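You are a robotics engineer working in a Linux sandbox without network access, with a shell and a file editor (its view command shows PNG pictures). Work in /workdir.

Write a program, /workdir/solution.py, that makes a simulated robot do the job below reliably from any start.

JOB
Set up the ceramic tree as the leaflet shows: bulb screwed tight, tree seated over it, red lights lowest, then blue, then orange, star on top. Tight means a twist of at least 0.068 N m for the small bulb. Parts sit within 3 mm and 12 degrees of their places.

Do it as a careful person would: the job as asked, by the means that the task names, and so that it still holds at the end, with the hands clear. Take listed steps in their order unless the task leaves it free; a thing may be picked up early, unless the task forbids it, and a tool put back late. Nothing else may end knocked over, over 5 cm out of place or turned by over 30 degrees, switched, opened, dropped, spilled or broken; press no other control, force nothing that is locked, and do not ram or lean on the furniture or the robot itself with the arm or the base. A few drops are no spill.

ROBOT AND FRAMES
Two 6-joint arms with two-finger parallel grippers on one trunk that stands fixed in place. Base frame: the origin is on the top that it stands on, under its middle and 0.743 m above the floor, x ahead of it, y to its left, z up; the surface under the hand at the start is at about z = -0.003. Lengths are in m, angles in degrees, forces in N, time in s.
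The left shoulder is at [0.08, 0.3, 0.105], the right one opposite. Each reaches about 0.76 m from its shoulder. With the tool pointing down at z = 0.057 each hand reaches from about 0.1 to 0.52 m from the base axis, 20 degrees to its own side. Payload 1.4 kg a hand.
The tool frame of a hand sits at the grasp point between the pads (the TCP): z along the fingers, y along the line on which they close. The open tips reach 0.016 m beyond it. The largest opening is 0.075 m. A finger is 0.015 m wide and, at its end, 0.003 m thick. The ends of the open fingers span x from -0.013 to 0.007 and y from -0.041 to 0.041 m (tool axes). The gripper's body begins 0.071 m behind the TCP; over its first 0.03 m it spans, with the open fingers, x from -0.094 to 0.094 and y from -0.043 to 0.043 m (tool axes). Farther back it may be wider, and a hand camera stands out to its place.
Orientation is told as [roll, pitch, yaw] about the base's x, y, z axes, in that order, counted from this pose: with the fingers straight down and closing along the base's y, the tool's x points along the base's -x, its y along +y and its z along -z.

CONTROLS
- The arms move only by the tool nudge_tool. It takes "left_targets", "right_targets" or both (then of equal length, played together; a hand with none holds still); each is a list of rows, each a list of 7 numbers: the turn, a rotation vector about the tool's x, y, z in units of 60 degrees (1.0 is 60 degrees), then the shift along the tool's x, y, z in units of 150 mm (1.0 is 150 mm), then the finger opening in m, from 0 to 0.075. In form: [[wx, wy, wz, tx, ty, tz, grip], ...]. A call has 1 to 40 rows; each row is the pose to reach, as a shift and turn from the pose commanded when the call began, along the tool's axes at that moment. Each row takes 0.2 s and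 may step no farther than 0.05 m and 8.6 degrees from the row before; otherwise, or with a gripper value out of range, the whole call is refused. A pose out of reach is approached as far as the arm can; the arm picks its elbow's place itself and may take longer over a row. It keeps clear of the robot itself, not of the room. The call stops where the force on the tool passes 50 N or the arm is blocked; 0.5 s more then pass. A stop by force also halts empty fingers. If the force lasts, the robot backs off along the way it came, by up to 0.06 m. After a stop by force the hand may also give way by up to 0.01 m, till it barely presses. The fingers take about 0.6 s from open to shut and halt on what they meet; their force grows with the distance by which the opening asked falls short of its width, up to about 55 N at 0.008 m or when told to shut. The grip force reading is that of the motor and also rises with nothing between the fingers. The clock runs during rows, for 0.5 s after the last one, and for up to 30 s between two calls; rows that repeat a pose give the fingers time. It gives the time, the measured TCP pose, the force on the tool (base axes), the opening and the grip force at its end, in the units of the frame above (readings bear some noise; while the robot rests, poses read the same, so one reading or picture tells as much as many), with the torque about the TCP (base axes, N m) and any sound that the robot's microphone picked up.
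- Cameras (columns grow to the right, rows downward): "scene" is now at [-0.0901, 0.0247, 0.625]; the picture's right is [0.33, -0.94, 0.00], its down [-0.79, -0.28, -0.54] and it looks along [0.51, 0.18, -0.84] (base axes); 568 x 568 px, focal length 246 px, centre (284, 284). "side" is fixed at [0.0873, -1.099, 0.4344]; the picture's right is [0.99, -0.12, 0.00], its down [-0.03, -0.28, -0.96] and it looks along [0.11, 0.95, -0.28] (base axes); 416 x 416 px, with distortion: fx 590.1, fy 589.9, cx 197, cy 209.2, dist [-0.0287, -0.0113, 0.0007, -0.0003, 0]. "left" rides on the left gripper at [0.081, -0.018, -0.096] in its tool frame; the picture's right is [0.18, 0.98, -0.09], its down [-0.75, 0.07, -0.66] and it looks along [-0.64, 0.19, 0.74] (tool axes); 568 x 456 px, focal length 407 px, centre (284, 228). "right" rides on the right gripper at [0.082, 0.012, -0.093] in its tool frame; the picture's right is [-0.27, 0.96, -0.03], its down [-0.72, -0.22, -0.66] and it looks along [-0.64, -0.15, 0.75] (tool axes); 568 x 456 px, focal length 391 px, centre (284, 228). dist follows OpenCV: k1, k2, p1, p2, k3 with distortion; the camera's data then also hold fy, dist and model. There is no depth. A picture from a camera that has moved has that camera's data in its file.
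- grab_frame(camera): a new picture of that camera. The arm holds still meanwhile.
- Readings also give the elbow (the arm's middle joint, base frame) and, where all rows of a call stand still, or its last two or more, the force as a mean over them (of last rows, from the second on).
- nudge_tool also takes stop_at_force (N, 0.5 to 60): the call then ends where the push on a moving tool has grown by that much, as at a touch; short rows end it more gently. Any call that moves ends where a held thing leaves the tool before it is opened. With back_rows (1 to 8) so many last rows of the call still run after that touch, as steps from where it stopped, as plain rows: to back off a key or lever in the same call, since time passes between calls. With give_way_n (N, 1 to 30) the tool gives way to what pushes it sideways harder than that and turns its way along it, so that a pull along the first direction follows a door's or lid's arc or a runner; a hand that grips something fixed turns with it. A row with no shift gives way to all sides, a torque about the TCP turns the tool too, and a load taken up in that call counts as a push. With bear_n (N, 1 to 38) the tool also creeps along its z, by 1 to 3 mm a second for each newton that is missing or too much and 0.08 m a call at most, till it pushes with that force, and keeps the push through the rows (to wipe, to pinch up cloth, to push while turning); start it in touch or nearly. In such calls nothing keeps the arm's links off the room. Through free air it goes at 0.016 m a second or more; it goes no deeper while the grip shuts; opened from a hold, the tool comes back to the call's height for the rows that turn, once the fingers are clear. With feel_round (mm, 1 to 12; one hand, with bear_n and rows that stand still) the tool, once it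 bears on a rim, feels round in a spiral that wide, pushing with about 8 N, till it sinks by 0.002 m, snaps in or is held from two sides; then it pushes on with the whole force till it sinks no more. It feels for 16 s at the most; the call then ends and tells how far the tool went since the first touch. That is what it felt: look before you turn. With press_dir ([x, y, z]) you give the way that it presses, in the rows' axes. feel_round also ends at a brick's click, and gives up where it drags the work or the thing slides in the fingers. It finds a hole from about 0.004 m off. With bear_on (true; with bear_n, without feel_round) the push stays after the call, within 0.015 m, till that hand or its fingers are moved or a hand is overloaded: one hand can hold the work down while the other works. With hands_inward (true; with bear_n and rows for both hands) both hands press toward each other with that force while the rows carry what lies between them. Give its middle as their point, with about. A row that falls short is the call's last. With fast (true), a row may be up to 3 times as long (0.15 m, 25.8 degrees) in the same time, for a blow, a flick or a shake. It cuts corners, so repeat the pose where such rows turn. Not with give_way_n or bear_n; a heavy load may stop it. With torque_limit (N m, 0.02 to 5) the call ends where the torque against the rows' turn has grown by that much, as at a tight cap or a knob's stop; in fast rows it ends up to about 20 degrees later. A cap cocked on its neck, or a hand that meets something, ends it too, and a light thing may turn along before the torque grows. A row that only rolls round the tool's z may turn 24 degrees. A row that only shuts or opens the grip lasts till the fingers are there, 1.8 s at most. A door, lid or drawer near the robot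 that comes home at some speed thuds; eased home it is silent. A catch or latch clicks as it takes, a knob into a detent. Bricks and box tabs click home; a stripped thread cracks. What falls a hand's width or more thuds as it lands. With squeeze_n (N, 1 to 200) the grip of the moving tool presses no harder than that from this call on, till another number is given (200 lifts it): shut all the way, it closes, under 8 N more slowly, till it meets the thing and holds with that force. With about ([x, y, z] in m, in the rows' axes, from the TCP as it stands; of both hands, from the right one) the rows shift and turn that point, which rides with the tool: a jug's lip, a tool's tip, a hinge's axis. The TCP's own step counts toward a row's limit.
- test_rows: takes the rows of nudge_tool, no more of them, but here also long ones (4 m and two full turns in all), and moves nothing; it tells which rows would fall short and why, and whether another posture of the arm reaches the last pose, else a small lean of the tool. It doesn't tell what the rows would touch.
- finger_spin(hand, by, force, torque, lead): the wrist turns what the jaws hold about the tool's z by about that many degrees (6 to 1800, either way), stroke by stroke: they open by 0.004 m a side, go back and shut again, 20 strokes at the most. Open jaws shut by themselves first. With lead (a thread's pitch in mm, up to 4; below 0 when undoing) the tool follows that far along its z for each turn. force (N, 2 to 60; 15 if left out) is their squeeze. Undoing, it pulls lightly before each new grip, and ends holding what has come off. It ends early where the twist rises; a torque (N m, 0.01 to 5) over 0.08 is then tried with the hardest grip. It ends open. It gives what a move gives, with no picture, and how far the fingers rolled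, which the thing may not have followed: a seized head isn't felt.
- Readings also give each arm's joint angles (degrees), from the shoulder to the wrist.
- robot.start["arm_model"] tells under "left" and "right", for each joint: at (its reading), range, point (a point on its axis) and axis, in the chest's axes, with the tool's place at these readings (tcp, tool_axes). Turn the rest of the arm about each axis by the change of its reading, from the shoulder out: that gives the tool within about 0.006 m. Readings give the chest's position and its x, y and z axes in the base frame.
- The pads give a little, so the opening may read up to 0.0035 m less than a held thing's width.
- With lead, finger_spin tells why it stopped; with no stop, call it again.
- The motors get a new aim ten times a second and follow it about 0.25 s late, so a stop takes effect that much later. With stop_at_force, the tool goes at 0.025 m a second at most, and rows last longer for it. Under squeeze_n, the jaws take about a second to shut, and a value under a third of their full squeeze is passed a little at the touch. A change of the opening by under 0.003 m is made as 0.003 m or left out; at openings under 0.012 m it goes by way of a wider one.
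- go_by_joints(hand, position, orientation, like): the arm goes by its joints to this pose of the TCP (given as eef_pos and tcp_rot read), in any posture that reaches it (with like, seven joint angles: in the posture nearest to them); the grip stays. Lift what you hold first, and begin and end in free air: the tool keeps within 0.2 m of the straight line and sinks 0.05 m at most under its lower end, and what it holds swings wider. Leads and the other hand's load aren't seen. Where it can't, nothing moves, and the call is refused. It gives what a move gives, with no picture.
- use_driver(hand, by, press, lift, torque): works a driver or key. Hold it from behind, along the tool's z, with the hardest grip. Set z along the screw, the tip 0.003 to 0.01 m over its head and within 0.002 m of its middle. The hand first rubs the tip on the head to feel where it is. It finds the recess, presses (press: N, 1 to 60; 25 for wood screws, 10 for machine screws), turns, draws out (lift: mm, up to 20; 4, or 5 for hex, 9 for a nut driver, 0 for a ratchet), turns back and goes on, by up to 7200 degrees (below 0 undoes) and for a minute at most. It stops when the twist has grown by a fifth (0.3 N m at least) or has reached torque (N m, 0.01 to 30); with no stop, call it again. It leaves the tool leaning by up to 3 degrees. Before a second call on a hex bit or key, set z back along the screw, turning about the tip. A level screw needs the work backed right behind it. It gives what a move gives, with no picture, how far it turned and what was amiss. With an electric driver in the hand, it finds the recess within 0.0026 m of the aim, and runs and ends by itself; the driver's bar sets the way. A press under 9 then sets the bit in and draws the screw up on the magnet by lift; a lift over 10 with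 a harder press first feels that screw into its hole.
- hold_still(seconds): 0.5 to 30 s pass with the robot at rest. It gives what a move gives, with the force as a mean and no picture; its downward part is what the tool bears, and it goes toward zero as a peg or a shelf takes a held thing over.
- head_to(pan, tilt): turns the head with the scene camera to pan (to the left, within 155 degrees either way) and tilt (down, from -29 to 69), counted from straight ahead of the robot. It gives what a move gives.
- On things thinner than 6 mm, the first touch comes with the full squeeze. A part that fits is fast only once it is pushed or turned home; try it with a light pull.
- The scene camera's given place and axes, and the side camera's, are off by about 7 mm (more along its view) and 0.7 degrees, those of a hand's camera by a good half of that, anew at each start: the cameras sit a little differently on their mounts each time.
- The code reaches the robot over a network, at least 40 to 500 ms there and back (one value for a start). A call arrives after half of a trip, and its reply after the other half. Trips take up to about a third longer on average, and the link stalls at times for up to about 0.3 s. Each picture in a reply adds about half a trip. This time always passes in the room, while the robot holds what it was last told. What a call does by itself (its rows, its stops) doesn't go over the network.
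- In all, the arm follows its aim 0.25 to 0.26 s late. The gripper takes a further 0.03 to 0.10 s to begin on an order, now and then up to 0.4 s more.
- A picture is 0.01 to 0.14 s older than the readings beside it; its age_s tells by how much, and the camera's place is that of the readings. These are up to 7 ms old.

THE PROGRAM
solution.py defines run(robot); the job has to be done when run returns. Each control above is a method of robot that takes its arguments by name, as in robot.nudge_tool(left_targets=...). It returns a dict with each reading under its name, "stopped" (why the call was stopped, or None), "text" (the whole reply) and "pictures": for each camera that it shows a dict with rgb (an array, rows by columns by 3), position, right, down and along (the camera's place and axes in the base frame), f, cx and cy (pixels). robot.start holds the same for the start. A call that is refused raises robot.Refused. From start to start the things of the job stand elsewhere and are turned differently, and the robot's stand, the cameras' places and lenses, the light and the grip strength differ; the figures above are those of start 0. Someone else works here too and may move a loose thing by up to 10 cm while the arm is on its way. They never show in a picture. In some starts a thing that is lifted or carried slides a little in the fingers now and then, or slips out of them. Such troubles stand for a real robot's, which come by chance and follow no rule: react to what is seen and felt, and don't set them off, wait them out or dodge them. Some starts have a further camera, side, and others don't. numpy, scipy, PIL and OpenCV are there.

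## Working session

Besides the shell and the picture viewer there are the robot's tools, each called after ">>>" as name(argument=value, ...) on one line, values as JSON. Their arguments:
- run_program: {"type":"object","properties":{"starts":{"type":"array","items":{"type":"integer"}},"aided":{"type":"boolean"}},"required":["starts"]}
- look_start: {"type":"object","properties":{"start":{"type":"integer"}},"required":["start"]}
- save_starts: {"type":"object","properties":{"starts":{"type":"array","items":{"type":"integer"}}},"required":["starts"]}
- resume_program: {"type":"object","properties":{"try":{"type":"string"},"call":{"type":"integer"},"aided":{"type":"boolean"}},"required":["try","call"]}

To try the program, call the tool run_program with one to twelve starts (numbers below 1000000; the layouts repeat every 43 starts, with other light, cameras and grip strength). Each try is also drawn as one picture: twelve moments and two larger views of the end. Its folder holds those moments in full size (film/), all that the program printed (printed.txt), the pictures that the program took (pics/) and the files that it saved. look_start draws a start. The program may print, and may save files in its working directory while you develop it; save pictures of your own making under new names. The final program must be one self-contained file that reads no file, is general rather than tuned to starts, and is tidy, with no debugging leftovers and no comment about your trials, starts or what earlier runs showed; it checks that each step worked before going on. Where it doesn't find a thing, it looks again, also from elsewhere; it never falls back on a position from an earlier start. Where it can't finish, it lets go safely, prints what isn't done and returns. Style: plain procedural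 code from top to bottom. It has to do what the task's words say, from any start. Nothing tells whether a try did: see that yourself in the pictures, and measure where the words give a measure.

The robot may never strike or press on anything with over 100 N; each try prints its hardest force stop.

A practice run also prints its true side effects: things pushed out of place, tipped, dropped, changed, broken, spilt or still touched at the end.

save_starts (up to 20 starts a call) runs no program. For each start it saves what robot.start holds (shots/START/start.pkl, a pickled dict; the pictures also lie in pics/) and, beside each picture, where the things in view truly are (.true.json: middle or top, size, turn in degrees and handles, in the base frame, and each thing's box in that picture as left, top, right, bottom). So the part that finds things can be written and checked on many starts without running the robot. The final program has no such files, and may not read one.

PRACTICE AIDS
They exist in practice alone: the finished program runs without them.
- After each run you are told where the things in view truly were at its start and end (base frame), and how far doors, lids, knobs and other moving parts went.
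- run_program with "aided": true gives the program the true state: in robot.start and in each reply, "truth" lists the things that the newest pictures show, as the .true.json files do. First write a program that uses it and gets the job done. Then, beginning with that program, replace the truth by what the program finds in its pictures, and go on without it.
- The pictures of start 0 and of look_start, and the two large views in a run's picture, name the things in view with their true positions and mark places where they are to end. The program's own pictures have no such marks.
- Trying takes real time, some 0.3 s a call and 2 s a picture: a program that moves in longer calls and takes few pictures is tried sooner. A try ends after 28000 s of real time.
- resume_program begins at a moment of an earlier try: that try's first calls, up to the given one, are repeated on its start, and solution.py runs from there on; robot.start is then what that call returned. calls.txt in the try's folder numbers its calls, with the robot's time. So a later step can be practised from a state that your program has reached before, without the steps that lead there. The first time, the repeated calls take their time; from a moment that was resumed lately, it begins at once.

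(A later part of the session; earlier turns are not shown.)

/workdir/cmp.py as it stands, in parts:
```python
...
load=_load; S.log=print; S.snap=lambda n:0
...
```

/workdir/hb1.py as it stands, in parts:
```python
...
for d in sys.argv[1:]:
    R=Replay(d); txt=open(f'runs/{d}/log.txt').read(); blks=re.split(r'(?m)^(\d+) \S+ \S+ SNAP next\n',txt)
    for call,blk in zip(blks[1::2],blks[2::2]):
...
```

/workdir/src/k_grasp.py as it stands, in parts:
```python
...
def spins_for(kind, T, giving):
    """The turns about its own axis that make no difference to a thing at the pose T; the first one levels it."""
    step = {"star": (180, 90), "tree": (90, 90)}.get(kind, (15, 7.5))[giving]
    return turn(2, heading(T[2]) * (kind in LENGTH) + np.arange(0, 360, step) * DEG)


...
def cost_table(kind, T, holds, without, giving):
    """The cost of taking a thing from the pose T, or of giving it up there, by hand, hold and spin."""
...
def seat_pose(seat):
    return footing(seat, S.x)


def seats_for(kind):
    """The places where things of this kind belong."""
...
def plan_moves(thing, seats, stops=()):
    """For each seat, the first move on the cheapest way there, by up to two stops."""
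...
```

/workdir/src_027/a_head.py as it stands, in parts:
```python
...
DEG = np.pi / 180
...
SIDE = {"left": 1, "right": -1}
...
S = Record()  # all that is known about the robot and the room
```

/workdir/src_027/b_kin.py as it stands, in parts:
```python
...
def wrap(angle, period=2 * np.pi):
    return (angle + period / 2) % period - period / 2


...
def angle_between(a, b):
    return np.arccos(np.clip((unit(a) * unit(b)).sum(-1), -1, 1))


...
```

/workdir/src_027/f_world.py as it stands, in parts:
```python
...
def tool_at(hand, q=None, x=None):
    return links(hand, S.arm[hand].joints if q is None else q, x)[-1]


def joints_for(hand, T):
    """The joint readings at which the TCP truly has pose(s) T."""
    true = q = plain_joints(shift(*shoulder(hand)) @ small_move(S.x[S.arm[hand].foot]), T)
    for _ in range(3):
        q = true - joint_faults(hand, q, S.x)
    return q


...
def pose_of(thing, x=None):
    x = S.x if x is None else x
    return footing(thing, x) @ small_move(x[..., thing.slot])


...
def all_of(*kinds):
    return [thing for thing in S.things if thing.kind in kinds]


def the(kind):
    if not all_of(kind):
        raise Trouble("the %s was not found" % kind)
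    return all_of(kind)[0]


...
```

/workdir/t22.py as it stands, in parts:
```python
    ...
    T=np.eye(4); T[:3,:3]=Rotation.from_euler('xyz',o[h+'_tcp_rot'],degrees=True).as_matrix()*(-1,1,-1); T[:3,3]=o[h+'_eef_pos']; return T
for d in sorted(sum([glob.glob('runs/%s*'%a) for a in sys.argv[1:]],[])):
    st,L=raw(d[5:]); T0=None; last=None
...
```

```bash
cd /workdir && cat > t24.py <<'EOF'
# tree move chosen at the snapshot before each run's tree move
from rp import *
import glob,re
for d in sorted(sum([glob.glob('runs/%s*'%a) for a in sys.argv[1:]],[])):
    last=None
    for l in open(d+'/log.txt'):
        if 'SNAP' in l: last=int(l.split()[0])
        if 'move tree' in l: break
    load(f'{d}/snap_{last:04d}.pkl'); S.log=lambda *a:None
    if not all_of('star'): continue
    tree=the('tree'); seat=seats_for('tree')[0]
    m=plan_moves(tree,[seat])[0]
    costs=cost_table('tree',seat_pose(seat),m.hold[None],[tree],True)[list(SIDE).index(m.hand),0]
    spin=spins_for('tree',seat_pose(seat),True)[costs.argmin()]
    a,b=joints_for(m.hand,pose_of(tree)@m.hold),joints_for(m.hand,seat_pose(seat)@spin@m.hold)
    Ts=tool_at(m.hand,np.linspace(a,b,9))
    print(d[5:],l.split('move tree')[1].strip(),'| now',m.hand,'%.2f'%m.cost,'lean',round(wrap(np.arctan2(-m.hold[2, 0], m.hold[2, 2]) - np.pi) / DEG),'sway %.0f'%(angle_between(Ts[:,2,:3],Ts[0,2,:3]).max()/DEG),(a[4:]/DEG).round(),(b[4:]/DEG).round())
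EOF
export OMP_NUM_THREADS=1 OPENBLAS_NUM_THREADS=1; python t24.py 025 026 027 2>&1 | tail -40
```

```text
025_start10 1 left ('tree', 0) cost 0.16 lean -40 | now left 0.16 lean -40 sway 0 [1. 6.] [5. 9.]
025_start11 1 left ('tree', 0) cost 0.416 lean -30 | now left 0.43 lean -30 sway 0 [ 6. 15.] [-3. -1.]
025_start14 1 left ('tree', 0) cost 0.16 lean -40 | now left 0.17 lean -40 sway 1 [ 8. 11.] [-10. -12.]
025_start16 1 left ('tree', 0) cost 0.16 lean -40 | now left 0.21 lean -40 sway 2 [11. 12.] [-15. -20.]
025_start17 1 left ('tree', 0) cost 0.16 lean -40 | now left 0.36 lean -40 sway 4 [15. 10.] [-20. -35.]
025_start2 1 left ('tree', 0) cost 0.479 lean -30 | now left 0.51 lean -30 sway 0 [-0.  1.] [-5. -7.]
025_start23 1 left ('tree', 0) cost 0.16 lean -40 | now left 0.16 lean -40 sway 0 [-6. -6.] [-2. -2.]
025_start4 1 left ('tree', 0) cost 0.147 lean -30 | now left 0.17 lean -30 sway 1 [-13. -21.] [5. 9.]
025_start6 1 left ('tree', 0) cost 1.18 lean -40 | now left 1.20 lean -40 sway 1 [-12. -17.] [5. 3.]
025_start7 1 left ('tree', 0) cost 0.295 lean 50 | now left 0.60 lean -30 sway 0 [-1. -1.] [3. 4.]
026_start0 1 left ('tree', 0) cost 1.35 lean -40 | now left 1.50 lean -40 sway 3 [-15. -14.] [19. 26.]
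026_start17 1 left ('tree', 0) cost 0.19 lean -40 | now left 0.43 lean -40 sway 4 [15. 10.] [-21. -38.]
026_start18 1 left ('tree', 0) cost 0.16 lean -40 | now left 0.45 lean -40 sway 2 [-24. -30.] [-1. -0.]
026_start19 1 left ('tree', 0) cost 0.647 lean -30 | now left 0.66 lean -30 sway 1 [ -9. -24.] [ 5. -2.]
026_start20 1 left ('tree', 0) cost 1.18 lean -40 | now left 1.29 lean -40 sway 2 [-18. -26.] [12. 10.]
026_start25 1 left ('tree', 0) cost 0.322 lean -40 | now left 0.37 lean -30 sway 0 [-6. -6.] [2. 6.]
026_start26 1 left ('tree', 0) cost 1.16 lean -40 | now left 1.16 lean -40 sway 0 [3. 2.] [-2. -6.]
026_start27 1 left ('tree', 0) cost 0.919 lean 50 | now left 1.53 lean -50 sway 0 [ 1. -5.] [-2. -8.]
026_start29 1 left ('tree', 0) cost 0.193 lean -40 | now left 0.30 lean -30 sway 0 [-6. -6.] [-4. -4.]
026_start3 1 left ('tree', 0) cost 0.16 lean -40 | now left 0.19 lean -40 sway 1 [12. 19.] [-11. -11.]
027_start44 1 left ('tree', 0) cost 0.168 lean -40 | now left 0.44 lean -30 sway 1 [-12. -16.] [ 5. 13.]
027_start45 1 right ('tree', 0) cost 0.16 lean -40 | now right 0.19 lean -40 sway 1 [ 9. 11.] [-13. -15.]
027_start47 1 left ('tree', 0) cost 0.135 lean -30 | now left 0.15 lean -30 sway 0 [-6. -8.] [ 5. 10.]
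027_start48 1 left ('tree', 0) cost 0.978 lean -30 | now left 0.98 lean -30 sway 0 [7. 3.] [ -3. -16.]
027_start51 1 left ('tree', 0) cost 0.16 lean -40 | now left 0.33 lean -40 sway 3 [-20. -29.] [14. 13.]
027_start55 1 left ('tree', 0) cost 0.701 lean 50 | now left 1.23 lean -30 sway 0 [ -7. -12.] [-1. -2.]
027_start56 1 left ('tree', 0) cost 1.16 lean -40 | now left 1.25 lean -40 sway 2 [18. 25.] [-9. -9.]
027_start58 1 left ('tree', 0) cost 0.174 lean -40 | now left 0.18 lean -40 sway 0 [-5.  3.] [-11.  -5.]
027_start64 1 left ('tree', 0) cost 0.16 lean -40 | now left 0.24 lean -40 sway 0 [-13. -14.] [-16. -21.]
027_start67 1 left ('tree', 0) cost 0.857 lean -30 | now left 0.76 lean -30 sway 1 [10. 12.] [ -6. -18.]
027_start71 1 left ('tree', 0) cost 1.21 lean -50 | now left 1.44 lean -40 sway 2 [21. 27.] [-6. -8.]
```

```bash
cd /workdir && cat src/f_world.py
```

```text
# ---------------------------------------------------------------- what is where
# One Kalman filter holds the faults of the arms and cameras, the table's height, the size of the set
# and the pose of each thing. Every outline that is found in a picture improves all of them.

LANDMARKS = ("base", "tree", "board")
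AWAY = shift(-5, 0, 0)
DRIFT = np.array([0.12, 0.1, 0.1, 0.15, 0.15, 0.2]) * DEG  # joint faults that change with the posture


def new_unknowns(spread, mean=0.0):
    slot = len(S.x) + np.arange(len(spread))
    S.x = np.r_[S.x, np.zeros(len(spread)) + mean]
    S.P = np.pad(S.P, (0, len(spread)))
    S.P[slot, slot] = np.square(spread)
    return slot


def with_changes():
    """The unknowns, followed by copies with each one changed a little."""
    return S.x + 1e-6 * np.eye(len(S.x) + 1, len(S.x), -1)


def pose_slopes(poses):
    """How a pose, worked out for with_changes(), moves in its own frame with each unknown."""
    return move_size(inv(poses[0]) @ poses[1:]).T / 1e-6


def learn(slopes, told, pull):
    """Takes in a measurement, given as its information matrix and that times its miss."""
    gain = S.P @ slopes.T @ inv(np.eye(len(told)) + told @ slopes @ S.P @ slopes.T)
    S.x = S.x + gain @ pull
    S.P = S.P - gain @ told @ slopes @ S.P
    S.P = (S.P + S.P.T) / 2


def assume_zero(values, spread):
    """Takes in that some values, worked out for with_changes(), are about zero."""
    told = np.eye(values.shape[1]) / np.square(spread)
    learn((values[1:] - values[0]).T / 1e-6, told, -told @ values[0])


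def table_height(x=None):
    return (S.x if x is None else x)[..., 0]


def size(x=None):
    return (S.x if x is None else x)[..., 1]


def joint_faults(hand, q, x):
    """How far the joints truly are from their readings q."""
    arm, load = S.arm[hand], joint_loads(q, S.arm[hand].weight)
    return (x[..., arm.offset] + x[..., arm.drift] + x[..., arm.gain] * q + x[..., arm.sag] * load
            + x[..., arm.hang] * np.tanh(load / 0.1) + x[..., arm.play] * arm.last_way)


def links(hand, q, x=None):
    """The true frames of the links and the TCP at joint readings q."""
    x = S.x if x is None else x
    return plain_links(shift(*shoulder(hand)) @ small_move(x[..., S.arm[hand].foot]), q + joint_faults(hand, q, x))


def tool_at(hand, q=None, x=None):
    return links(hand, S.arm[hand].joints if q is None else q, x)[-1]


def joints_for(hand, T):
    """The joint readings at which the TCP truly has pose(s) T."""
    true = q = plain_joints(shift(*shoulder(hand)) @ small_move(S.x[S.arm[hand].foot]), T)
    for _ in range(3):
        q = true - joint_faults(hand, q, S.x)
    return q


def joint_room(hand, q):
    """How far the arm is from a joint's end, from having its wrist over the shoulder, and from being stretched.

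    The more an arm's readings are off, the sooner they become unreliable as it stretches."""
    fore, pitch = q[..., 1] + q[..., 2], q[..., 1] + q[..., 2] + q[..., 3]
    out = 0.02 + 0.264 * np.sin(q[..., 1]) - 0.06 * np.cos(fore) + 0.245 * np.sin(fore) + 0.074 * np.sin(pitch)
    x, y = S.x[S.arm[hand].foot[:2]]
    stretched = np.clip(13 + 2.3 * np.abs(x * np.cos(q[..., 0]) + y * np.sin(q[..., 0])) / MM, 28, 56) * DEG
    room = np.minimum(np.minimum(q - LOWEST, HIGHEST - q).min(-1), q[..., 2] - stretched)
    return np.nan_to_num(np.minimum(np.minimum(room, pitch - 20 * DEG), 4 * (out - 0.06)), nan=-1.0)


def mount_of(hand, x=None):
    """The hand camera's pose in the tool's frame."""
    return S.arm[hand].bracket @ small_move((S.x if x is None else x)[..., S.arm[hand].mount])


def camera_at(camera, x=None):
    if camera in SIDE:
        return tool_at(camera, x=x) @ mount_of(camera, x)
    return S.head @ small_move((S.x if x is None else x)[..., S.head_fault])


def footing(thing, x):
    """A thing, or a seat for one, rides on the table (None), on a hand, or on another thing."""
    if thing.on is None:
        return shift(0, 0, table_height(x)) @ thing.anchor
    if thing.on in SIDE:
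        return tool_at(thing.on, x=x) @ thing.anchor
    return pose_of(thing.on, x) @ scaled(thing.anchor, size(x))


def pose_of(thing, x=None):
    x = S.x if x is None else x
    return footing(thing, x) @ small_move(x[..., thing.slot])


def tie(slot, poses):
    """Makes six unknowns stand for the doubt about a pose that was worked out for with_changes()."""
    slopes = pose_slopes(poses)
    S.x[slot] = 0
    S.P[slot] = slopes @ S.P
    S.P[:, slot] = S.P @ slopes.T


def ride_on(thing, carrier):
    """Gives a thing another carrier, leaving it where it is."""
    x = with_changes()
    poses = pose_of(thing, x)
    thing.on, thing.anchor = carrier, np.eye(4)
    thing.anchor = scaled(inv(footing(thing, S.x)) @ poses[0], 1 / size() if carrier in S.things else 1)
    tie(thing.slot, inv(footing(thing, x)) @ poses)


def spot_on(thing, point):
    """Where a point of a thing's shape (in mm) is."""
    return point_of(pose_of(thing), np.asarray(point) * MM * size())


def set_pose(thing, on, anchor, doubt):
    thing.on, thing.anchor = on, anchor
    S.x[thing.slot] = S.P[thing.slot] = S.P[:, thing.slot] = 0
    unsettle(thing, doubt)


def unsettle(thing, doubt):
    S.P[np.ix_(thing.slot, thing.slot)] += doubt


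def free_slot():
    slot = S.spare_slots.pop() if S.spare_slots else new_unknowns(np.zeros(6))
    S.x[slot] = S.P[slot] = S.P[:, slot] = 0
    return slot


def new_thing(kind, on, anchor, doubt):
    thing = Record(kind=kind, slot=free_slot(), sure=True, checked=True,
                   misses=0, backing=0.0,  # pictures against its place, and the evidence for its way round
                   tries=0, failed=[], missed=[])  # mishaps, and the grips that failed to take it or to seat it
    thing.number = next(S.numbers)  # DEV
    set_pose(thing, on, anchor, doubt)
    S.things.append(thing)
    return thing


def forget(thing):
    """The base, board and tree are only put far away, with all that is on them, till they are found again."""
    if thing.kind in LANDMARKS:
        set_pose(thing, None, AWAY @ turn(2, heading(pose_of(thing)[:, 0])), 0.0)
    else:
        S.things.remove(thing)
        S.spare_slots.append(thing.slot)


def is_away(thing):
    return length(pose_of(thing)[:3, 3]) > 2


def riders(carrier):
    return [thing for thing in S.things if thing.on == carrier]


def all_of(*kinds):
    return [thing for thing in S.things if thing.kind in kinds]


def the(kind):
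    if not all_of(kind):
        raise Trouble("the %s was not found" % kind)
    return all_of(kind)[0]


def told_tool_pose(reply, hand):
    T = shift(*reply[hand + "_eef_pos"])
    T[:3, :3] = Rotation.from_euler("xyz", reply[hand + "_tcp_rot"], degrees=True).as_matrix() * (-1, 1, -1)
    return T


def told_camera_pose(picture):
    T = shift(*picture["position"])
    T[:3, :3] = Rotation.from_matrix(np.array([picture[axis] for axis in ("right", "down", "along")]).T).as_matrix()
    return T


def begin_arm(hand, start):
    T = told_tool_pose(start, hand)
    S.arm[hand] = arm = Record(
        aim=T, joints=plain_joints(shift(*shoulder(hand)), T), last_way=np.zeros(6),
        usual_lag=np.ones((2, 6)), lag=np.ones((2, 6)), weight=0.0, busy=[],
        grip=0.075, opening=start[hand + "_gripper_width"], view=make_view(start["pictures"][hand]),
        bracket=inv(T) @ told_camera_pose(start["pictures"][hand]),
        offset=new_unknowns(np.array([1, 1, 1.5, 2, 1.5, 1.5]) * DEG),
        drift=new_unknowns(DRIFT), gain=new_unknowns(np.full(6, 0.004)),
        sag=new_unknowns(np.array([0, 0.06, 0.12, 0.3, 0.4, 0]) * DEG, np.array([0, 0.03, 0.06, 0.38, 0.35, 0]) * DEG),
        hang=new_unknowns(np.full(6, 0.15 * DEG), 0.12 * DEG),
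        play=new_unknowns(np.full(6, 0.08 * DEG), -np.array([0.1, 0.04, 0.02, 0.03, 0.04, 0.13]) * DEG),
        foot=new_unknowns([12 * MM, 8 * MM, 6 * MM, 0.4 * DEG, 0.8 * DEG, 0.7 * DEG], [0, 0, 0, 0, -0.8 * DEG, 0]),
        mount=new_unknowns([3 * MM, 3 * MM, 6 * MM, 0.3 * DEG, 0.3 * DEG, 0.3 * DEG]))
    for swing in (0, -50 * DEG * SIDE[hand]):
        q = np.array([swing, 25 * DEG, 90 * DEG, 65 * DEG, 0, 0])
        told = plain_links(shift(*shoulder(hand)), q)[-1]
        assume_zero((tool_at(hand, q, with_changes()) - told)[:, :3, 3], 6 * MM)


def begin(robot):
    S.robot, S.random = robot, np.random.default_rng(0)
    S.numbers = itertools.count()  # DEV
    S.x, S.P, S.arm, S.things, S.spare_slots = np.zeros(0), np.zeros((0, 0)), {}, [], []
    S.leaflet, S.bottles, S.lost_at, S.ghosts, S.at_work = None, [], [], [], None
    S.surveyed = S.tight = S.inspected = False
    new_unknowns([5 * MM, 0.045], [-5 * MM, 1])  # the table's height and the set's size
    bulb, star, light = new_unknowns([0.015] * 3, 1)
    S.own_size = {"bulb": bulb, "star": star, **dict.fromkeys(LIGHTS, light)}
    S.head_fault = new_unknowns([5 * MM, 5 * MM, 10 * MM, 0.5 * DEG, 0.5 * DEG, 0.5 * DEG])
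    S.head = told_camera_pose(robot.start["pictures"]["scene"])
    for hand in SIDE:
        begin_arm(hand, robot.start)
    for kind in LANDMARKS:
        new_thing(kind, None, AWAY, 0.0)


def note_joints(hand, reply):
    arm = S.arm[hand]
    q = (np.delete(reply[hand + "_joint angles"], 2) - (0, 0, 0, 0, 90, 0)) * DEG
    q[[0, 4, 5]] *= -SIDE[hand]
    poses = plain_links(shift(*shoulder(hand)), q + 1e-6 * np.eye(7, 6, -1))[-1]
    noise = np.repeat([0.1 * MM, 0.05 * DEG], 3)
    J, miss = pose_slopes(poses) / noise[:, None], move_size(inv(poses[0]) @ told_tool_pose(reply, hand)) / noise
    q += np.linalg.solve(J.T @ J + np.eye(6) / (0.035 * DEG) ** 2, J.T @ miss)
    moved = q - arm.joints
    kept = np.exp(-np.abs(moved).max() / (25 * DEG) - 0.1 * np.tanh(np.abs(moved) / (0.5 * DEG)) - 0.01)
    S.x[arm.drift] *= kept
    S.P[arm.drift] *= kept[:, None]
    S.P[:, arm.drift] *= kept
    S.P[arm.drift, arm.drift] += (1 - kept ** 2) * DRIFT ** 2
    arm.last_way = np.clip(arm.last_way + np.where(np.abs(moved) > 0.06 * DEG, moved, 0) / (0.2 * DEG), -1, 1)
    arm.joints, arm.width = q, reply[hand + "_gripper_width"]
    arm.opening = max([arm.width] + [width_of(thing.kind, inv(thing.anchor)) for thing in riders(hand)])


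# ---------------------------------------------------------------- looking

def middle_of(thing):
    return shift(0, 0, MIDDLE[thing.kind] * MM)


def take_picture(camera):
    picture = S.robot.grab_frame(camera=camera)["pictures"][camera]
    view = make_view(picture)
    if camera not in SIDE:
        S.head = told_camera_pose(picture)
    view.camera, view.pose, view.slot, view.robot = camera, camera_at(camera), None, robot_parts(camera)
    return view


def keep_view(view):
    """Puts the camera's pose into the filter, so that the view stays of use when the camera has moved on."""
    view.pose, view.slot = camera_at(view.camera), free_slot()
    tie(view.slot, camera_at(view.camera, with_changes()))
    return view


def robot_parts(camera):
    """The robot's own shapes, each with its pose in the camera's frame and a margin."""
    shapes, back = [], inv(camera_at(camera))
    for hand in SIDE:
        frames = links(hand, S.arm[hand].joints)
        shapes.append((hand_shape(S.arm[hand].opening), back @ frames[6], (1.2 if hand == camera else 4) * MM))
        if hand != camera:
            shapes += [(parts, back @ frames[k], 0) for k, parts in ARM_SHAPES.items()]
            shapes.append((wrapped(camera_balls(hand)), back @ frames[6], 0))
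    return shapes


def as_seen(view, pose, x=None):
    """A pose in the camera's frame, in the shapes' own scale."""
    x = S.x if x is None else x
    camera = camera_at(view.camera, x) if view.slot is None else view.pose @ small_move(x[..., view.slot])
    return scaled(inv(camera) @ pose, 1 / size(x))


def hiders(view, thing=None):
    """All that may hide a thing in a picture, for outline()."""
    others = [(parts, np.diag([1 / size()] * 3 + [1]) @ T, margin) for parts, T, margin in view.robot]
    for other in S.things:
        if other is not thing:
            holder = thing is not None and other is thing.on or other.kind == "board"
            others.append((SHAPES[other.kind], as_seen(view, pose_of(other)), (-0.3 if holder else 1) * MM))
    return others


def covered(view, shapes):
    """The pixels that these shapes (as from hiders) cover."""
    mask = np.zeros(view.rgb.shape[:2], np.uint8)
    for parts, T, _ in shapes:
        for piece in parts:
            corners = carry(T, piece.corners)
            if (corners[:, 2] > 0.01).sum() > 2:
                uv = np.clip(pixels(view, corners[corners[:, 2] > 0.01]), -3000, 3000)
                cv2.fillConvexPoly(mask, cv2.convexHull(uv.round().astype(np.int32)), 1)
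    return mask


def learn_from_fit(slopes, fit, floor):
    """floor: the part of the doubt that no number of edge points removes."""
    trust = inv(np.eye(6) + fit.told @ floor)
    learn(slopes, trust @ fit.told, trust @ fit.pull)


def match(view, thing, extra):
    """Fits a thing near where it is believed to be; extra is doubt on top of what the filter has."""
    middle, big = (as_seen(view, pose_of(thing)) @ middle_of(thing))[:3, 3], thing.kind in LANDMARKS
    if is_away(thing) or middle[2] < (0.02 if big else 0.04) or not (big or in_picture(view, pixels(view, middle), 0)):
        return None
    x = with_changes()
    poses = as_seen(view, pose_of(thing, x), x)
    if thing.kind in S.own_size:
        poses = scaled(poses, 1 / x[:, S.own_size[thing.kind]])
    slopes = pose_slopes(poses)
    slack = doubt_of(0.15, 0.12 if big else 1, middle_of(thing))
    depth = (0.002 if big else 0.02) * middle @ poses[0, :3, :3]  # how large a glossy thing looks changes with the light
    slack[:3, :3] += np.outer(depth, depth)
    fit = fit_shape(view, SHAPES[thing.kind], poses[0], slopes @ S.P @ slopes.T + extra + slack, hiders(view, thing))
    if fit is None or fit.edges.weight.sum() < (40 if big else 14):
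        return None
    fit.slopes, fit.slack, fit.extra = slopes, slack, extra
    fit.worth = fit.share - (0.55 if big else 0.68) - (fit.surprise > 30)
    return fit


def track(view, thing, extras=(0.0,)):
    """True if the picture shows the thing about where it was believed to be; None if it could not show it.

    Each further extra doubt is taken up only if the picture then fits clearly better."""
    thing.fit = fit = match(view, thing, extras[0])
    if fit is None:
        return None
    chance = 3 / fit.edges.weight.sum()
    handicap = chance + (0.25 if thing.on in SIDE else 0.1)
    for extra in extras[1:]:
        wider = match(view, thing, extra) if fit.worth < 0.3 - handicap else None
        if wider is not None and wider.worth > max(fit.worth + handicap, chance):
            thing.fit = fit = wider
    S.fits.append((thing.kind, fit))  # DEV
    if fit.worth > 0:
        unsettle(thing, fit.extra)
        learn_from_fit(fit.slopes, fit, fit.slack)
    return bool(fit.worth > 0)


def find_fingers(hand):
    """Measures how the hand's camera sits, from the fingers in its picture."""
    view = take_picture(hand)
    poses = inv(mount_of(hand, with_changes()))
    slopes = pose_slopes(poses)
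    fit = fit_shape(view, hand_shape(S.arm[hand].opening), poses[0], slopes @ S.P @ slopes.T + doubt_of(0.2, 0.05))
    if fit is None or fit.share < 0.7:
        return False
    learn_from_fit(slopes, fit, doubt_of(0.25, 0.15))
    return True
```

```bash
cd /workdir && cat src/h_room.py src/j_find.py
```

```text
# ---------------------------------------------------------------- finding the big things with the head camera

GRID = np.stack(np.mgrid[-0.1:0.85:0.006, -0.7:0.8:0.006, :1], -1)[:, :, 0]  # places all over the table
CARD = turn(1, 28 * DEG)  # the leaflet leans back from its lower edge
LEAFLET = [part(carry(CARD, oblong(210, 148.5, 0, 8)[:, [2, 0, 1]] + (0, 0, 151)), "white", reverse=0.6, solid=False)]


def on_table(mm, degrees):
    """The doubt about a thing that stands flat."""
    return doubt_of(np.array([mm, mm, 0.1]), np.array([0.05, 0.05, degrees]))


def disc(radius):
    return cv2.getStructuringElement(cv2.MORPH_ELLIPSE, (2 * int(radius) + 1,) * 2)


def from_above(view, image, height):
    """A picture laid out over GRID at a height above the table."""
    points = carry(inv(view.pose), GRID + UP * (table_height() + height))
    return sample(image.astype(np.float32), pixels(view, points))


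def at_height(view, uv, height):
    """The points that pixels show, if they lie at this height above the table."""
    eye, ray = view.pose[:3, 3], rays(view, uv) @ view.pose[:3, :3].T
    return eye + ray * (table_height() + height - eye[2]) / np.minimum(ray[..., 2:], -0.05)


def best_places(score, count):
    tops = np.argwhere(score >= ndimage.maximum_filter(score, 15))
    return [GRID[i, j] for i, j in sorted(tops, key=lambda at: -score[tuple(at)])[:count]]


def blob_score(view, colour, height, inner, outer):
    """How much a disc about each place stands out, on all sides, from what is round it."""
    image = cv2.GaussianBlur(from_above(view, view.log @ STANDS_OUT[colour], height), (0, 0), 1)
    score = 0
    for a in np.arange(16) * np.pi / 8:
        within, beyond = (ndimage.shift(image, np.array([np.cos(a), np.sin(a)]) * r / 0.006, order=0, mode="nearest")
                          for r in (inner, outer))
        score = score + (within - beyond) / (np.abs(within - beyond) + 0.12)
    return score * (1 - from_above(view, covered(view, hiders(view)), height))


def best_fit(view, parts, anchors, doubt, thing=None):
    """Of several poses on the table, the one from which the shape fits the picture best: (fit, pose)."""
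    others = hiders(view, thing)
    fits = [fit_shape(view, parts, as_seen(view, shift(0, 0, table_height()) @ T), doubt, others) for T in anchors]
    fit = max(filter(None, fits), key=lambda f: f.count * f.share ** 2, default=None)
    if fit is None:
        return None, None
    T = view.pose @ scaled(fit.pose, size())
    return fit, shift(*at_height(view, pixels(view, fit.pose[:3, 3]), 0)[:2], 0) @ turn(2, heading(T[:, 0]))


def table_colour(view):
    near = (length(GRID - (0.25, 0, 0)) < 0.3) & (from_above(view, covered(view, hiders(view)), 0) == 0)
    return np.median(from_above(view, view.log, 0)[near], axis=0)


def tree_guesses(view):
    """Places and turns at which bright spots lie like the tree's cups round something dark or green."""
    free = 1 - covered(view, hiders(view))
    spots = cv2.morphologyEx(view.log @ np.float32(STANDS_OUT["white"]), cv2.MORPH_TOPHAT, disc(5))
    spots = np.clip(cv2.dilate(cv2.GaussianBlur(spots, (0, 0), 1), disc(1)), 0, 0.6) * free
    green = np.clip((view.log - table_colour(view)) @ STANDS_OUT["green"], 0, 0.5) * free
    body = sum(cv2.GaussianBlur(from_above(view, green, z), (0, 0), 3) for z in (0.02, 0.06, 0.1))
    if S.leaflet is not None:
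        body *= from_above(view, covered(view, [(LEAFLET, inv(view.pose) @ S.leaflet, 0)]), 0) == 0
    scores = np.zeros((12,) + body.shape)
    for cups in CUPS.values():
        level = from_above(view, spots, cups[0][2] * MM * size())
        for k, score in enumerate(scores):
            for cup in carry(turn(2, k * 7.5 * DEG), cups) * MM * size():
                score += ndimage.shift(level, -cup[:2] / 0.006, order=0) * body
    return [shift(*at) @ turn(2, yaw * DEG) for at in best_places(scores.max(0), 5) for yaw in range(0, 90, 15)]


def find_big(view, thing):
    """Looks for the base, the board or the tree all over the table."""
    if thing.kind == "base":
        yaw = heading(pose_of(thing)[:, 0])
        guesses = [shift(*at) @ turn(2, yaw) for at in best_places(blob_score(view, "white", 0.012, 0.045, 0.078), 6)]
    elif thing.kind == "board":
        guesses = [shift(*at) @ turn(2, yaw * DEG) for yaw in range(0, 360, 18)
                   for at in best_places(blob_score(view, "wood", 0.012, 0.065, 0.145), 2)]
    else:
        guesses = tree_guesses(view)
    fit, T = best_fit(view, SHAPES[thing.kind], guesses, on_table(16, 7) + doubt_of(np.array([0, 0, 12]), 0.5))
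    S.log("find_big", thing.kind, fit and fit.share, fit and T[:2, 3] / MM)  # DEV
    if fit is not None and fit.share > (0.45 if thing.kind == "tree" else 0.55):
        set_pose(thing, None, T, on_table(15, 5))
        track(view, thing)
        thing.sure = False
        S.bottles = [bottle for bottle in S.bottles if gap_at(bottle.foot, solids_of(thing)) > 0.025]


def find_leaflet(view):
    """The pose of the middle of the leaflet's lower edge, or None."""
    ink = cv2.morphologyEx(view.log.mean(-1), cv2.MORPH_BLACKHAT, disc(4)) > 0.3
    ink = ink & (cv2.dilate(covered(view, hiders(view)), disc(4)) == 0)
    guesses = []
    for at in best_places(ndimage.gaussian_filter(from_above(view, ink, 0.15), 12, mode="constant"), 2):
        places = GRID[length(GRID - at + 0.07 * unit(at)) < 0.26]
        for yaw in np.arange(-60, 61, 3) * DEG:
            T = shift(0, 0, table_height()) @ turn(2, yaw)
            edges = outline(view, LEAFLET, inv(view.pose) @ shift(*places.mean(0)) @ T, spacing=14)
            if len(edges.points) > 8:
                uv = pixels(view, carry(inv(view.pose), carry(T, edges.points)[:, None] + places))
                score = edge_strength(view, edges, uv, 2.5).mean(0)
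                guesses.append((score.max(), shift(*places[score.argmax()]) @ turn(2, yaw)))
    guesses = [T for _, T in sorted(guesses, key=lambda guess: -guess[0])[:8]]
    parts = [part(LEAFLET[0].corners / MM / size(), "white", reverse=0.6, solid=False)]
    fit, T = best_fit(view, parts, guesses, on_table(12, 2) + doubt_of(np.array([0, 0, 8]), 1))
    S.fits.append(("leaflet", fit))  # DEV
    return shift(0, 0, table_height()) @ T if fit is not None and fit.share > 0.45 else None


def unlike(view, ground):
    """For each pixel, from 0 to 1, how surely it differs from a ground colour by more than a shadow."""
    off = cv2.GaussianBlur(view.log, (0, 0), 1) - ground
    light = off.mean(-1)
    tint = length(off - light[..., None]) / (0.08 + 0.07 * np.abs(light))
    return np.clip(np.max([tint, light / 0.27, -light / 0.8], axis=0) * 2 - 1.3, 0, 1)


def find_bottles(view):
    """Adds the other things that stand on the table to those known."""
    shapes = hiders(view)
    if S.leaflet is not None:
        shapes.append((LEAFLET, inv(view.pose) @ S.leaflet, 0))
    no_table = unlike(view, table_colour(view)) * (1 - cv2.dilate(covered(view, shapes), disc(2)))
    foreign = np.minimum(no_table, unlike(view, np.log(cv2.medianBlur(np.uint8(view.rgb), 91) + 14.0)))
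    feet = GRID.reshape(-1, 1, 3) + UP * table_height()
    away = unit((feet - view.pose[:3, 3]) * (1, 1, 0))
    across, column = np.cross(UP, away), feet + UP * np.linspace(0.01, 0.11, 6)[:, None]

    def at(image, points):
        uv = np.swapaxes(pixels(view, carry(inv(view.pose), points)), 0, 1).reshape(-1, GRID.shape[1], 2)
        return sample(image.astype(np.float32), uv).reshape(-1, *GRID.shape[:2], *image.shape[2:])

    def side(radius):
        inner, outer = (at(view.log, column + across * (radius + step)) for step in (-0.006, 0.006))
        return np.minimum(length(inner - outer) / 0.35, 1).mean(0)

    radii = (0.02, 0.027, 0.034, 0.042, 0.05)
    sides = np.array([np.sqrt(side(r) * side(-r)) for r in radii])
    body = np.mean([at(foreign, column + across * r).mean(0) for r in (-0.012, 0, 0.012)], axis=0)
    before = at(foreign, feet - away * np.array([0.045, 0.06, 0.075])[:, None]).mean(0)
    arc = np.linspace(-110, 110, 12)[:, None] * DEG
    around = at(no_table, feet + 0.06 * (across * np.sin(arc) - away * np.cos(arc))).mean(0)
    score = sides.max(0) * body * (1 - before) * (around < 0.33) * (length(GRID) > 0.25)
    score *= gap_at(feet[:, 0], things_solids()).reshape(score.shape) > 0.08
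    for hand in SIDE:
        score *= length((GRID - shoulder(hand))[..., :2]) > 0.155
    if S.leaflet is not None:
        score *= carry(inv(S.leaflet), GRID)[..., 0] < 0.2
    for foot in best_places(score, 6):
        k = length(GRID - foot).argmin()
        line = feet[k] + away[k] * np.arange(-0.05, 0.01, 0.002)[:, None]
        front = line[(sample(np.float32(foreign), pixels(view, carry(inv(view.pose), line))) > 0.25).argmax()]
        radius = radii[sides.argmax(0).flat[k]]
        foot = front + away[k, 0] * (radius - 0.005)
        if score.flat[k] > 0.42 and all(length(foot - other.foot) > 0.015 for other in S.bottles):
            S.bottles.append(Record(foot=foot, radius=radius))


# ---------------------------------------------------------------- finding things with the hands' cameras

def best_guess(views, thing, guesses):
    """Gives the thing the guess (carrier, pose, doubt) that the views bear out best; tells how each view went."""
    before, best = (S.x, S.P), None
    for guess in guesses:
        S.x, S.P = before[0].copy(), before[1].copy()
        set_pose(thing, *guess)
        score, verdicts = 0.0, []
        for view in views:
            verdicts.append(track(view, thing))
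            if verdicts[-1] is not None:
                score += thing.fit.count * (thing.fit.share - 0.5) - 0.3 * min(thing.fit.surprise, 30)
            if not verdicts[0]:
                break
        if best is None or (bool(verdicts[0]), score) > best[0]:
            best = (bool(verdicts[0]), score), verdicts, S.x, S.P, thing.on, thing.anchor
    _, verdicts, S.x, S.P, thing.on, thing.anchor = best
    return verdicts


def hue_of(rgb):
    """0 for red, 60 for yellow, -120 for blue."""
    return np.arctan2(3 ** 0.5 * (rgb[1] - rgb[2]), 2 * rgb[0] - rgb[1] - rgb[2]) / DEG


HUES = {"red": (-30, 15), "orange": (15, 36), "star": (30, 65), "blue": (-165, -95), "bulb": (-180, 180)}


def spots_of(view, kind):
    """The pixels of each patch that may be a thing of this kind that isn't known yet."""
    image = cv2.GaussianBlur(view.log @ np.float32(STANDS_OUT[SHAPES[kind][-1].colour]), (0, 0), 1.5)
    rise = cv2.morphologyEx(image, cv2.MORPH_TOPHAT, np.ones((45, 45) if kind in LIGHTS else (75, 75)))
    grounds = [SHAPES[name] for name in (("board",) if kind == "bulb" else LANDMARKS)]
    shapes = [shape for shape in hiders(view) if shape[0] not in grounds]
    if S.leaflet is not None:
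        shapes.append((LEAFLET, inv(view.pose) @ S.leaflet, 0))
    rise *= 1 - cv2.dilate(covered(view, shapes), disc(3))
    spots = []
    for level in (0.6, 0.35, 0.2):
        labels, count = ndimage.label(cv2.morphologyEx(np.uint8(rise > level), cv2.MORPH_OPEN, disc(3)))
        for label in range(1, count + 1):
            inside = labels == label
            cloud = np.argwhere(inside)[:, ::-1]
            places = np.array([at_height(view, cloud.mean(0), z) for z in np.arange(0.02, 0.26, 0.02)])
            possible = np.r_[True, gap_at(places[1:], solids_of(the("tree"))) < 0.03]  # on the table or on the tree
            distance = length(places - view.pose[:3, 3])
            area = len(cloud) * (distance / view.f / MM) ** 2 / (1 if kind in LIGHTS else 3)
            if ((possible & (area > 55) & (area < 560) & (distance < 0.45)).any()
                    and HUES[kind][0] < hue_of(np.median(view.rgb[inside], axis=0)) < HUES[kind][1]
                    and all(length(cloud.mean(0) - other.mean(0)) > 6 for other in spots)):
                spots.append(cloud)
    return spots


def over_board(point, margin=0.0):
    return (np.abs(point_of(inv(pose_of(the("board"))), point))[:2] < BOARD[:2] * MM * size() + margin).all()


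def guesses_for(view, kind, cloud):
    """The ways in which a thing may stand or lie, so as to show as this patch."""
    s, middle, poses = size() * MM, shift(0, 0, MIDDLE[kind] * MM), []
    for on_board in (True, False):
        at = at_height(view, cloud.mean(0), (MIDDLE[kind] + 4 * on_board) * s)
        if over_board(at, -0.006) == on_board:
            doubt = doubt_of(np.array([4, 4, 0.6]), np.array([9 - 6 * on_board] * 2 + [10 if kind == "star" else 1]), middle)
            poses += [(shift(*at) @ turn(2, yaw * DEG), doubt) for yaw in range(0, 180, 20 if kind == "star" else 180)]
        flat = at_height(view, cloud, (GIRTH[kind] + BOARD[2] * on_board) * s)
        if over_board(flat.mean(0), -0.006) == on_board:
            along = heading(np.linalg.eigh(np.cov(flat.T))[1][:, -1])
            doubt = doubt_of(np.array([4, 0.5, 5]), np.array([4, 18, 1]), middle)
            poses += [(shift(*flat.mean(0)) @ turn(2, along + yaw * DEG) @ turn(0, np.pi / 2), doubt)
                      for yaw in range(90, 450, 24 if kind == "star" else 60)]
    return [(None, shift(0, 0, -table_height()) @ T @ shift(0, 0, -MIDDLE[kind] * s), doubt) for T, doubt in poses]


def seated_guesses(view, kind, cloud):
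    """The ways in which a thing may sit in a seat, so as to show as this patch."""
    middle, doubt = (0, 0, MIDDLE[kind] * MM), doubt_of(0.7, np.array([3, 3, 10 if kind == "star" else 1]))
    return [(seat.on, seat.anchor @ turn(2, yaw * DEG), doubt) for seat in seats_for(kind)
            if length(cloud - pixels(view, point_of(as_seen(view, seat_pose(seat)), middle))).min() < 6
            for yaw in range(0, 180, 15 if kind == "star" else 180)]


WARM = ("red", "orange")  # these are counted together
WANTED = {"star": 1, "red": 8, "blue": 4, "orange": 8, "bulb": 1}


def alike(kind):
    return all_of(*WARM) if kind in WARM else all_of(kind)


def missing():
    return [kind for kind, count in WANTED.items() if len(alike(kind)) < count]


def sort_by_hue(light, views):
    """Notes a new light's hue. Once all eight warm ones are known, the four reddest are the red ones."""
    inside = lathe([(2, z) for z in range(16, 32, 3)], count=4) * MM
    colours = [sample(view.rgb, pixels(view, carry(as_seen(view, pose_of(light)), inside))) for view in views]
    light.hue = np.median(hue_of(np.concatenate(colours).T))
    lights = sorted(all_of(*WARM), key=lambda each: each.hue)
    if len(lights) == 8:
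        for rank, each in enumerate(lights):
            each.kind = WARM[rank // 4]


def leaning_guesses(view, kind, cloud, others):
    """The ways in which a thing may lean, at the place where this patch and one in another view meet."""
    eye, ray = view.pose[:3, 3], view.pose[:3, :3] @ rays(view, cloud.mean(0))
    meetings = []
    for other in others:
        for patch in other.spots.get(kind, []):
            both = np.c_[ray, -other.pose[:3, :3] @ rays(other, patch.mean(0))]
            far = np.linalg.lstsq(both, other.pose[:3, 3] - eye, rcond=None)[0]
            meetings.append((length(eye + both @ far - other.pose[:3, 3]), *(eye + ray * far[0] - UP * table_height())))
    miss, x, y, z = min(meetings, default=(1, 0, 0, 0))
    if miss > 3 * MM or not 0 < z < 0.27:
        return []
    doubt = doubt_of(3, np.array([18, 18, 1]), shift(0, 0, MIDDLE[kind] * MM))
    return [(None, shift(x, y, z) @ turn(2, yaw * DEG) @ turn(1, tilt * DEG) @ shift(0, 0, -MIDDLE[kind] * MM * size()), doubt)
            for tilt, step in [(0, 360), (35, 60), (75, 45), (105, 45)] for yaw in range(0, 360, step)]


def find_small(view, earlier):
    """Adds the lights, bulb and star that a view shows together with at least one of the earlier ones."""
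    view.spots = {}
    for kind in missing():
        view.spots[kind] = spots_of(view, kind)
        for cloud in view.spots[kind]:
            known = [pixels(view, (as_seen(view, pose_of(thing)) @ middle_of(thing))[:3, 3]) for thing in alike(kind)]
            if kind in missing() and all(length(cloud - uv).min() > 3 for uv in known):
                for guesser in (seated_guesses, guesses_for, functools.partial(leaning_guesses, others=earlier)):
                    if add_small(view, earlier, kind, guesser(view, kind, cloud)):
                        break


def add_small(view, earlier, kind, guesses):
    """Adds a thing if a view and most of the earlier ones bear out one of the guesses."""
    if not guesses:
        return False
    thing = new_thing(kind, *guesses[0])
    at = spot_on(thing, (0, 0, MIDDLE[kind]))
    others = [other for other in earlier[::-1] if in_picture(other, pixels(other, point_of(inv(other.pose), at)), -40)]
    before = S.x.copy(), S.P.copy()
    verdicts = best_guess([view] + others[:5], thing, guesses) if others else [None]
    on_its_tip = pose_of(thing)[2, 2] < -0.6
    if not verdicts[0] or verdicts.count(True) < max(2, 2 * verdicts.count(False)) or on_its_tip:
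        S.x, S.P = before
        forget(thing)
        return False
    if kind in WARM:
        sort_by_hue(thing, itertools.compress([view] + others, verdicts))
    S.log("found", thing.kind, thing.number, float(vars(thing).get("hue", 0)), verdicts, pose_of(thing)[:3, 3] / MM, "tilt", round(angle_between(pose_of(thing)[:3, 2], UP) / DEG))  # DEV
    middle = spot_on(thing, (0, 0, MIDDLE[kind]))
    if over_board(middle):
        ride_on(thing, the("board"))
    elif middle[2] > 0.04 and gap_at(middle, solids_of(the("tree"))) < 0.04:
        ride_on(thing, the("tree"))
    return True


def survey(middle, radius, most):
    """Looks over a part of the table from all sides, till nothing is missing or for so many views."""
    points = GRID[::5, ::5] + UP * (table_height() + 0.008)
    points = points[(length((points - middle)[..., :2]) < radius) & (points[..., 0] > 0)]
    points += [UP * 0.018 * over_board(point, 0.002) for point in points]
    if length((pose_of(the("tree"))[:3, 3] - middle)[:2]) < radius and the("tree").on:
        points = np.r_[points, marks_of(the("tree")) + UP * 0.015]
    views, earlier = [], []
    try:
        while len(views) < most and len(points) and missing():
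            view = keep_view(go_and_look(points, (0.19, 0.28), earlier))
            find_small(view, views)
            views.append(view)
    finally:
        S.spare_slots += [view.slot for view in views]


def marks_of(thing):
    """Points all over a thing, for choosing views of it."""
    if thing.kind == "board":
        points = np.r_[oblong(*BOARD, 2), HOLES]
    elif thing.kind == "tree":
        points = sum(CUPS.values(), [(0, 0, 187), (0, 0, 165)])
    elif thing.kind == "base":
        points = lathe([(61, 8), (25, 38), (8, 43)], count=6)
    else:
        points = lathe([(3, 0), (GIRTH[thing.kind], MIDDLE[thing.kind]), (3, 1.65 * MIDDLE[thing.kind])], count=4)
    return carry(pose_of(thing), np.array(points) * MM * size())


def settle(thing):
    """Looks at the base, board or tree from close by, till two views agree on how it is turned."""
    period, yaws = {"base": (90, range(-40, 50, 10)), "board": (180, (0, 90, 180, 270)), "tree": (90, [0])}[thing.kind]
    earlier, last = [], None
    for _ in range(6):
        thing.sure = False
        view = go_and_look(marks_of(thing), (0.18, 0.26), earlier, thing, steep=(35, 75), gap=0.035)
        T = shift(*pose_of(thing)[:2, 3], 0) @ turn(2, heading(pose_of(thing)[:, 0]))
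        if best_guess([view], thing, [(None, T @ turn(2, yaw * DEG), on_table(8, 5)) for yaw in yaws])[0]:
            yaw = heading(pose_of(thing)[:, 0])
            S.log("settle", thing.kind, view.camera, round(yaw / DEG))  # DEV
            if last is not None and abs(wrap(yaw - last, period * DEG)) < 5 * DEG:
                for each in [thing] + riders(thing):
                    each.sure, each.misses = True, 0
                return
            last = yaw
    forget(thing)


def scan_table(pan):
    """Looks with the head camera for whichever of leaflet, base, board and tree aren't known."""
    for hand in SIDE:
        park(hand)
    if pan is not None:
        note(S.robot.head_to(pan=pan, tilt=55))
    view = take_picture("scene")
    if S.leaflet is None:
        S.leaflet = find_leaflet(view)
    for thing in filter(is_away, all_of(*LANDMARKS)):
        find_big(view, thing)
    return view


def correct_room(view):
    """Moves the leaflet and the bottles to where they are, now that the big things tell how the head camera sat."""
    back = inv(view.pose)
    for thing in all_of(*LANDMARKS):
        track(view, thing)
    view.pose = view.pose @ small_move(S.x[view.slot])

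    def corrected(point):
        return at_height(view, pixels(view, point_of(back, point)), 0)

    for bottle in S.bottles:
        bottle.foot = corrected(bottle.foot)
    if S.leaflet is not None:
        left, right = (corrected(point_of(S.leaflet, (0, y, 0))) for y in (0.2, -0.2))
        S.log("leaflet moved", ((left + right) / 2 - S.leaflet[:3, 3]) / MM, "bottles", np.array([[*b.foot[:2], b.radius] for b in S.bottles]) * 100)  # DEV
        S.leaflet = shift(*(left + right) / 2) @ turn(2, heading(left - right) - np.pi / 2)


def find_landmarks():
    """Makes sure of the base, board and tree."""
    things = all_of(*LANDMARKS)
    for pan in (15, 35, 0, -30):
        if any(is_away(thing) for thing in things):
            scan_table(pan)
        for thing in things:
            if not (thing.sure or is_away(thing) or is_away(the("tree"))):
                settle(thing)
    for thing in filter(is_away, things):
        raise Trouble("the %s was not found" % thing.kind)
```

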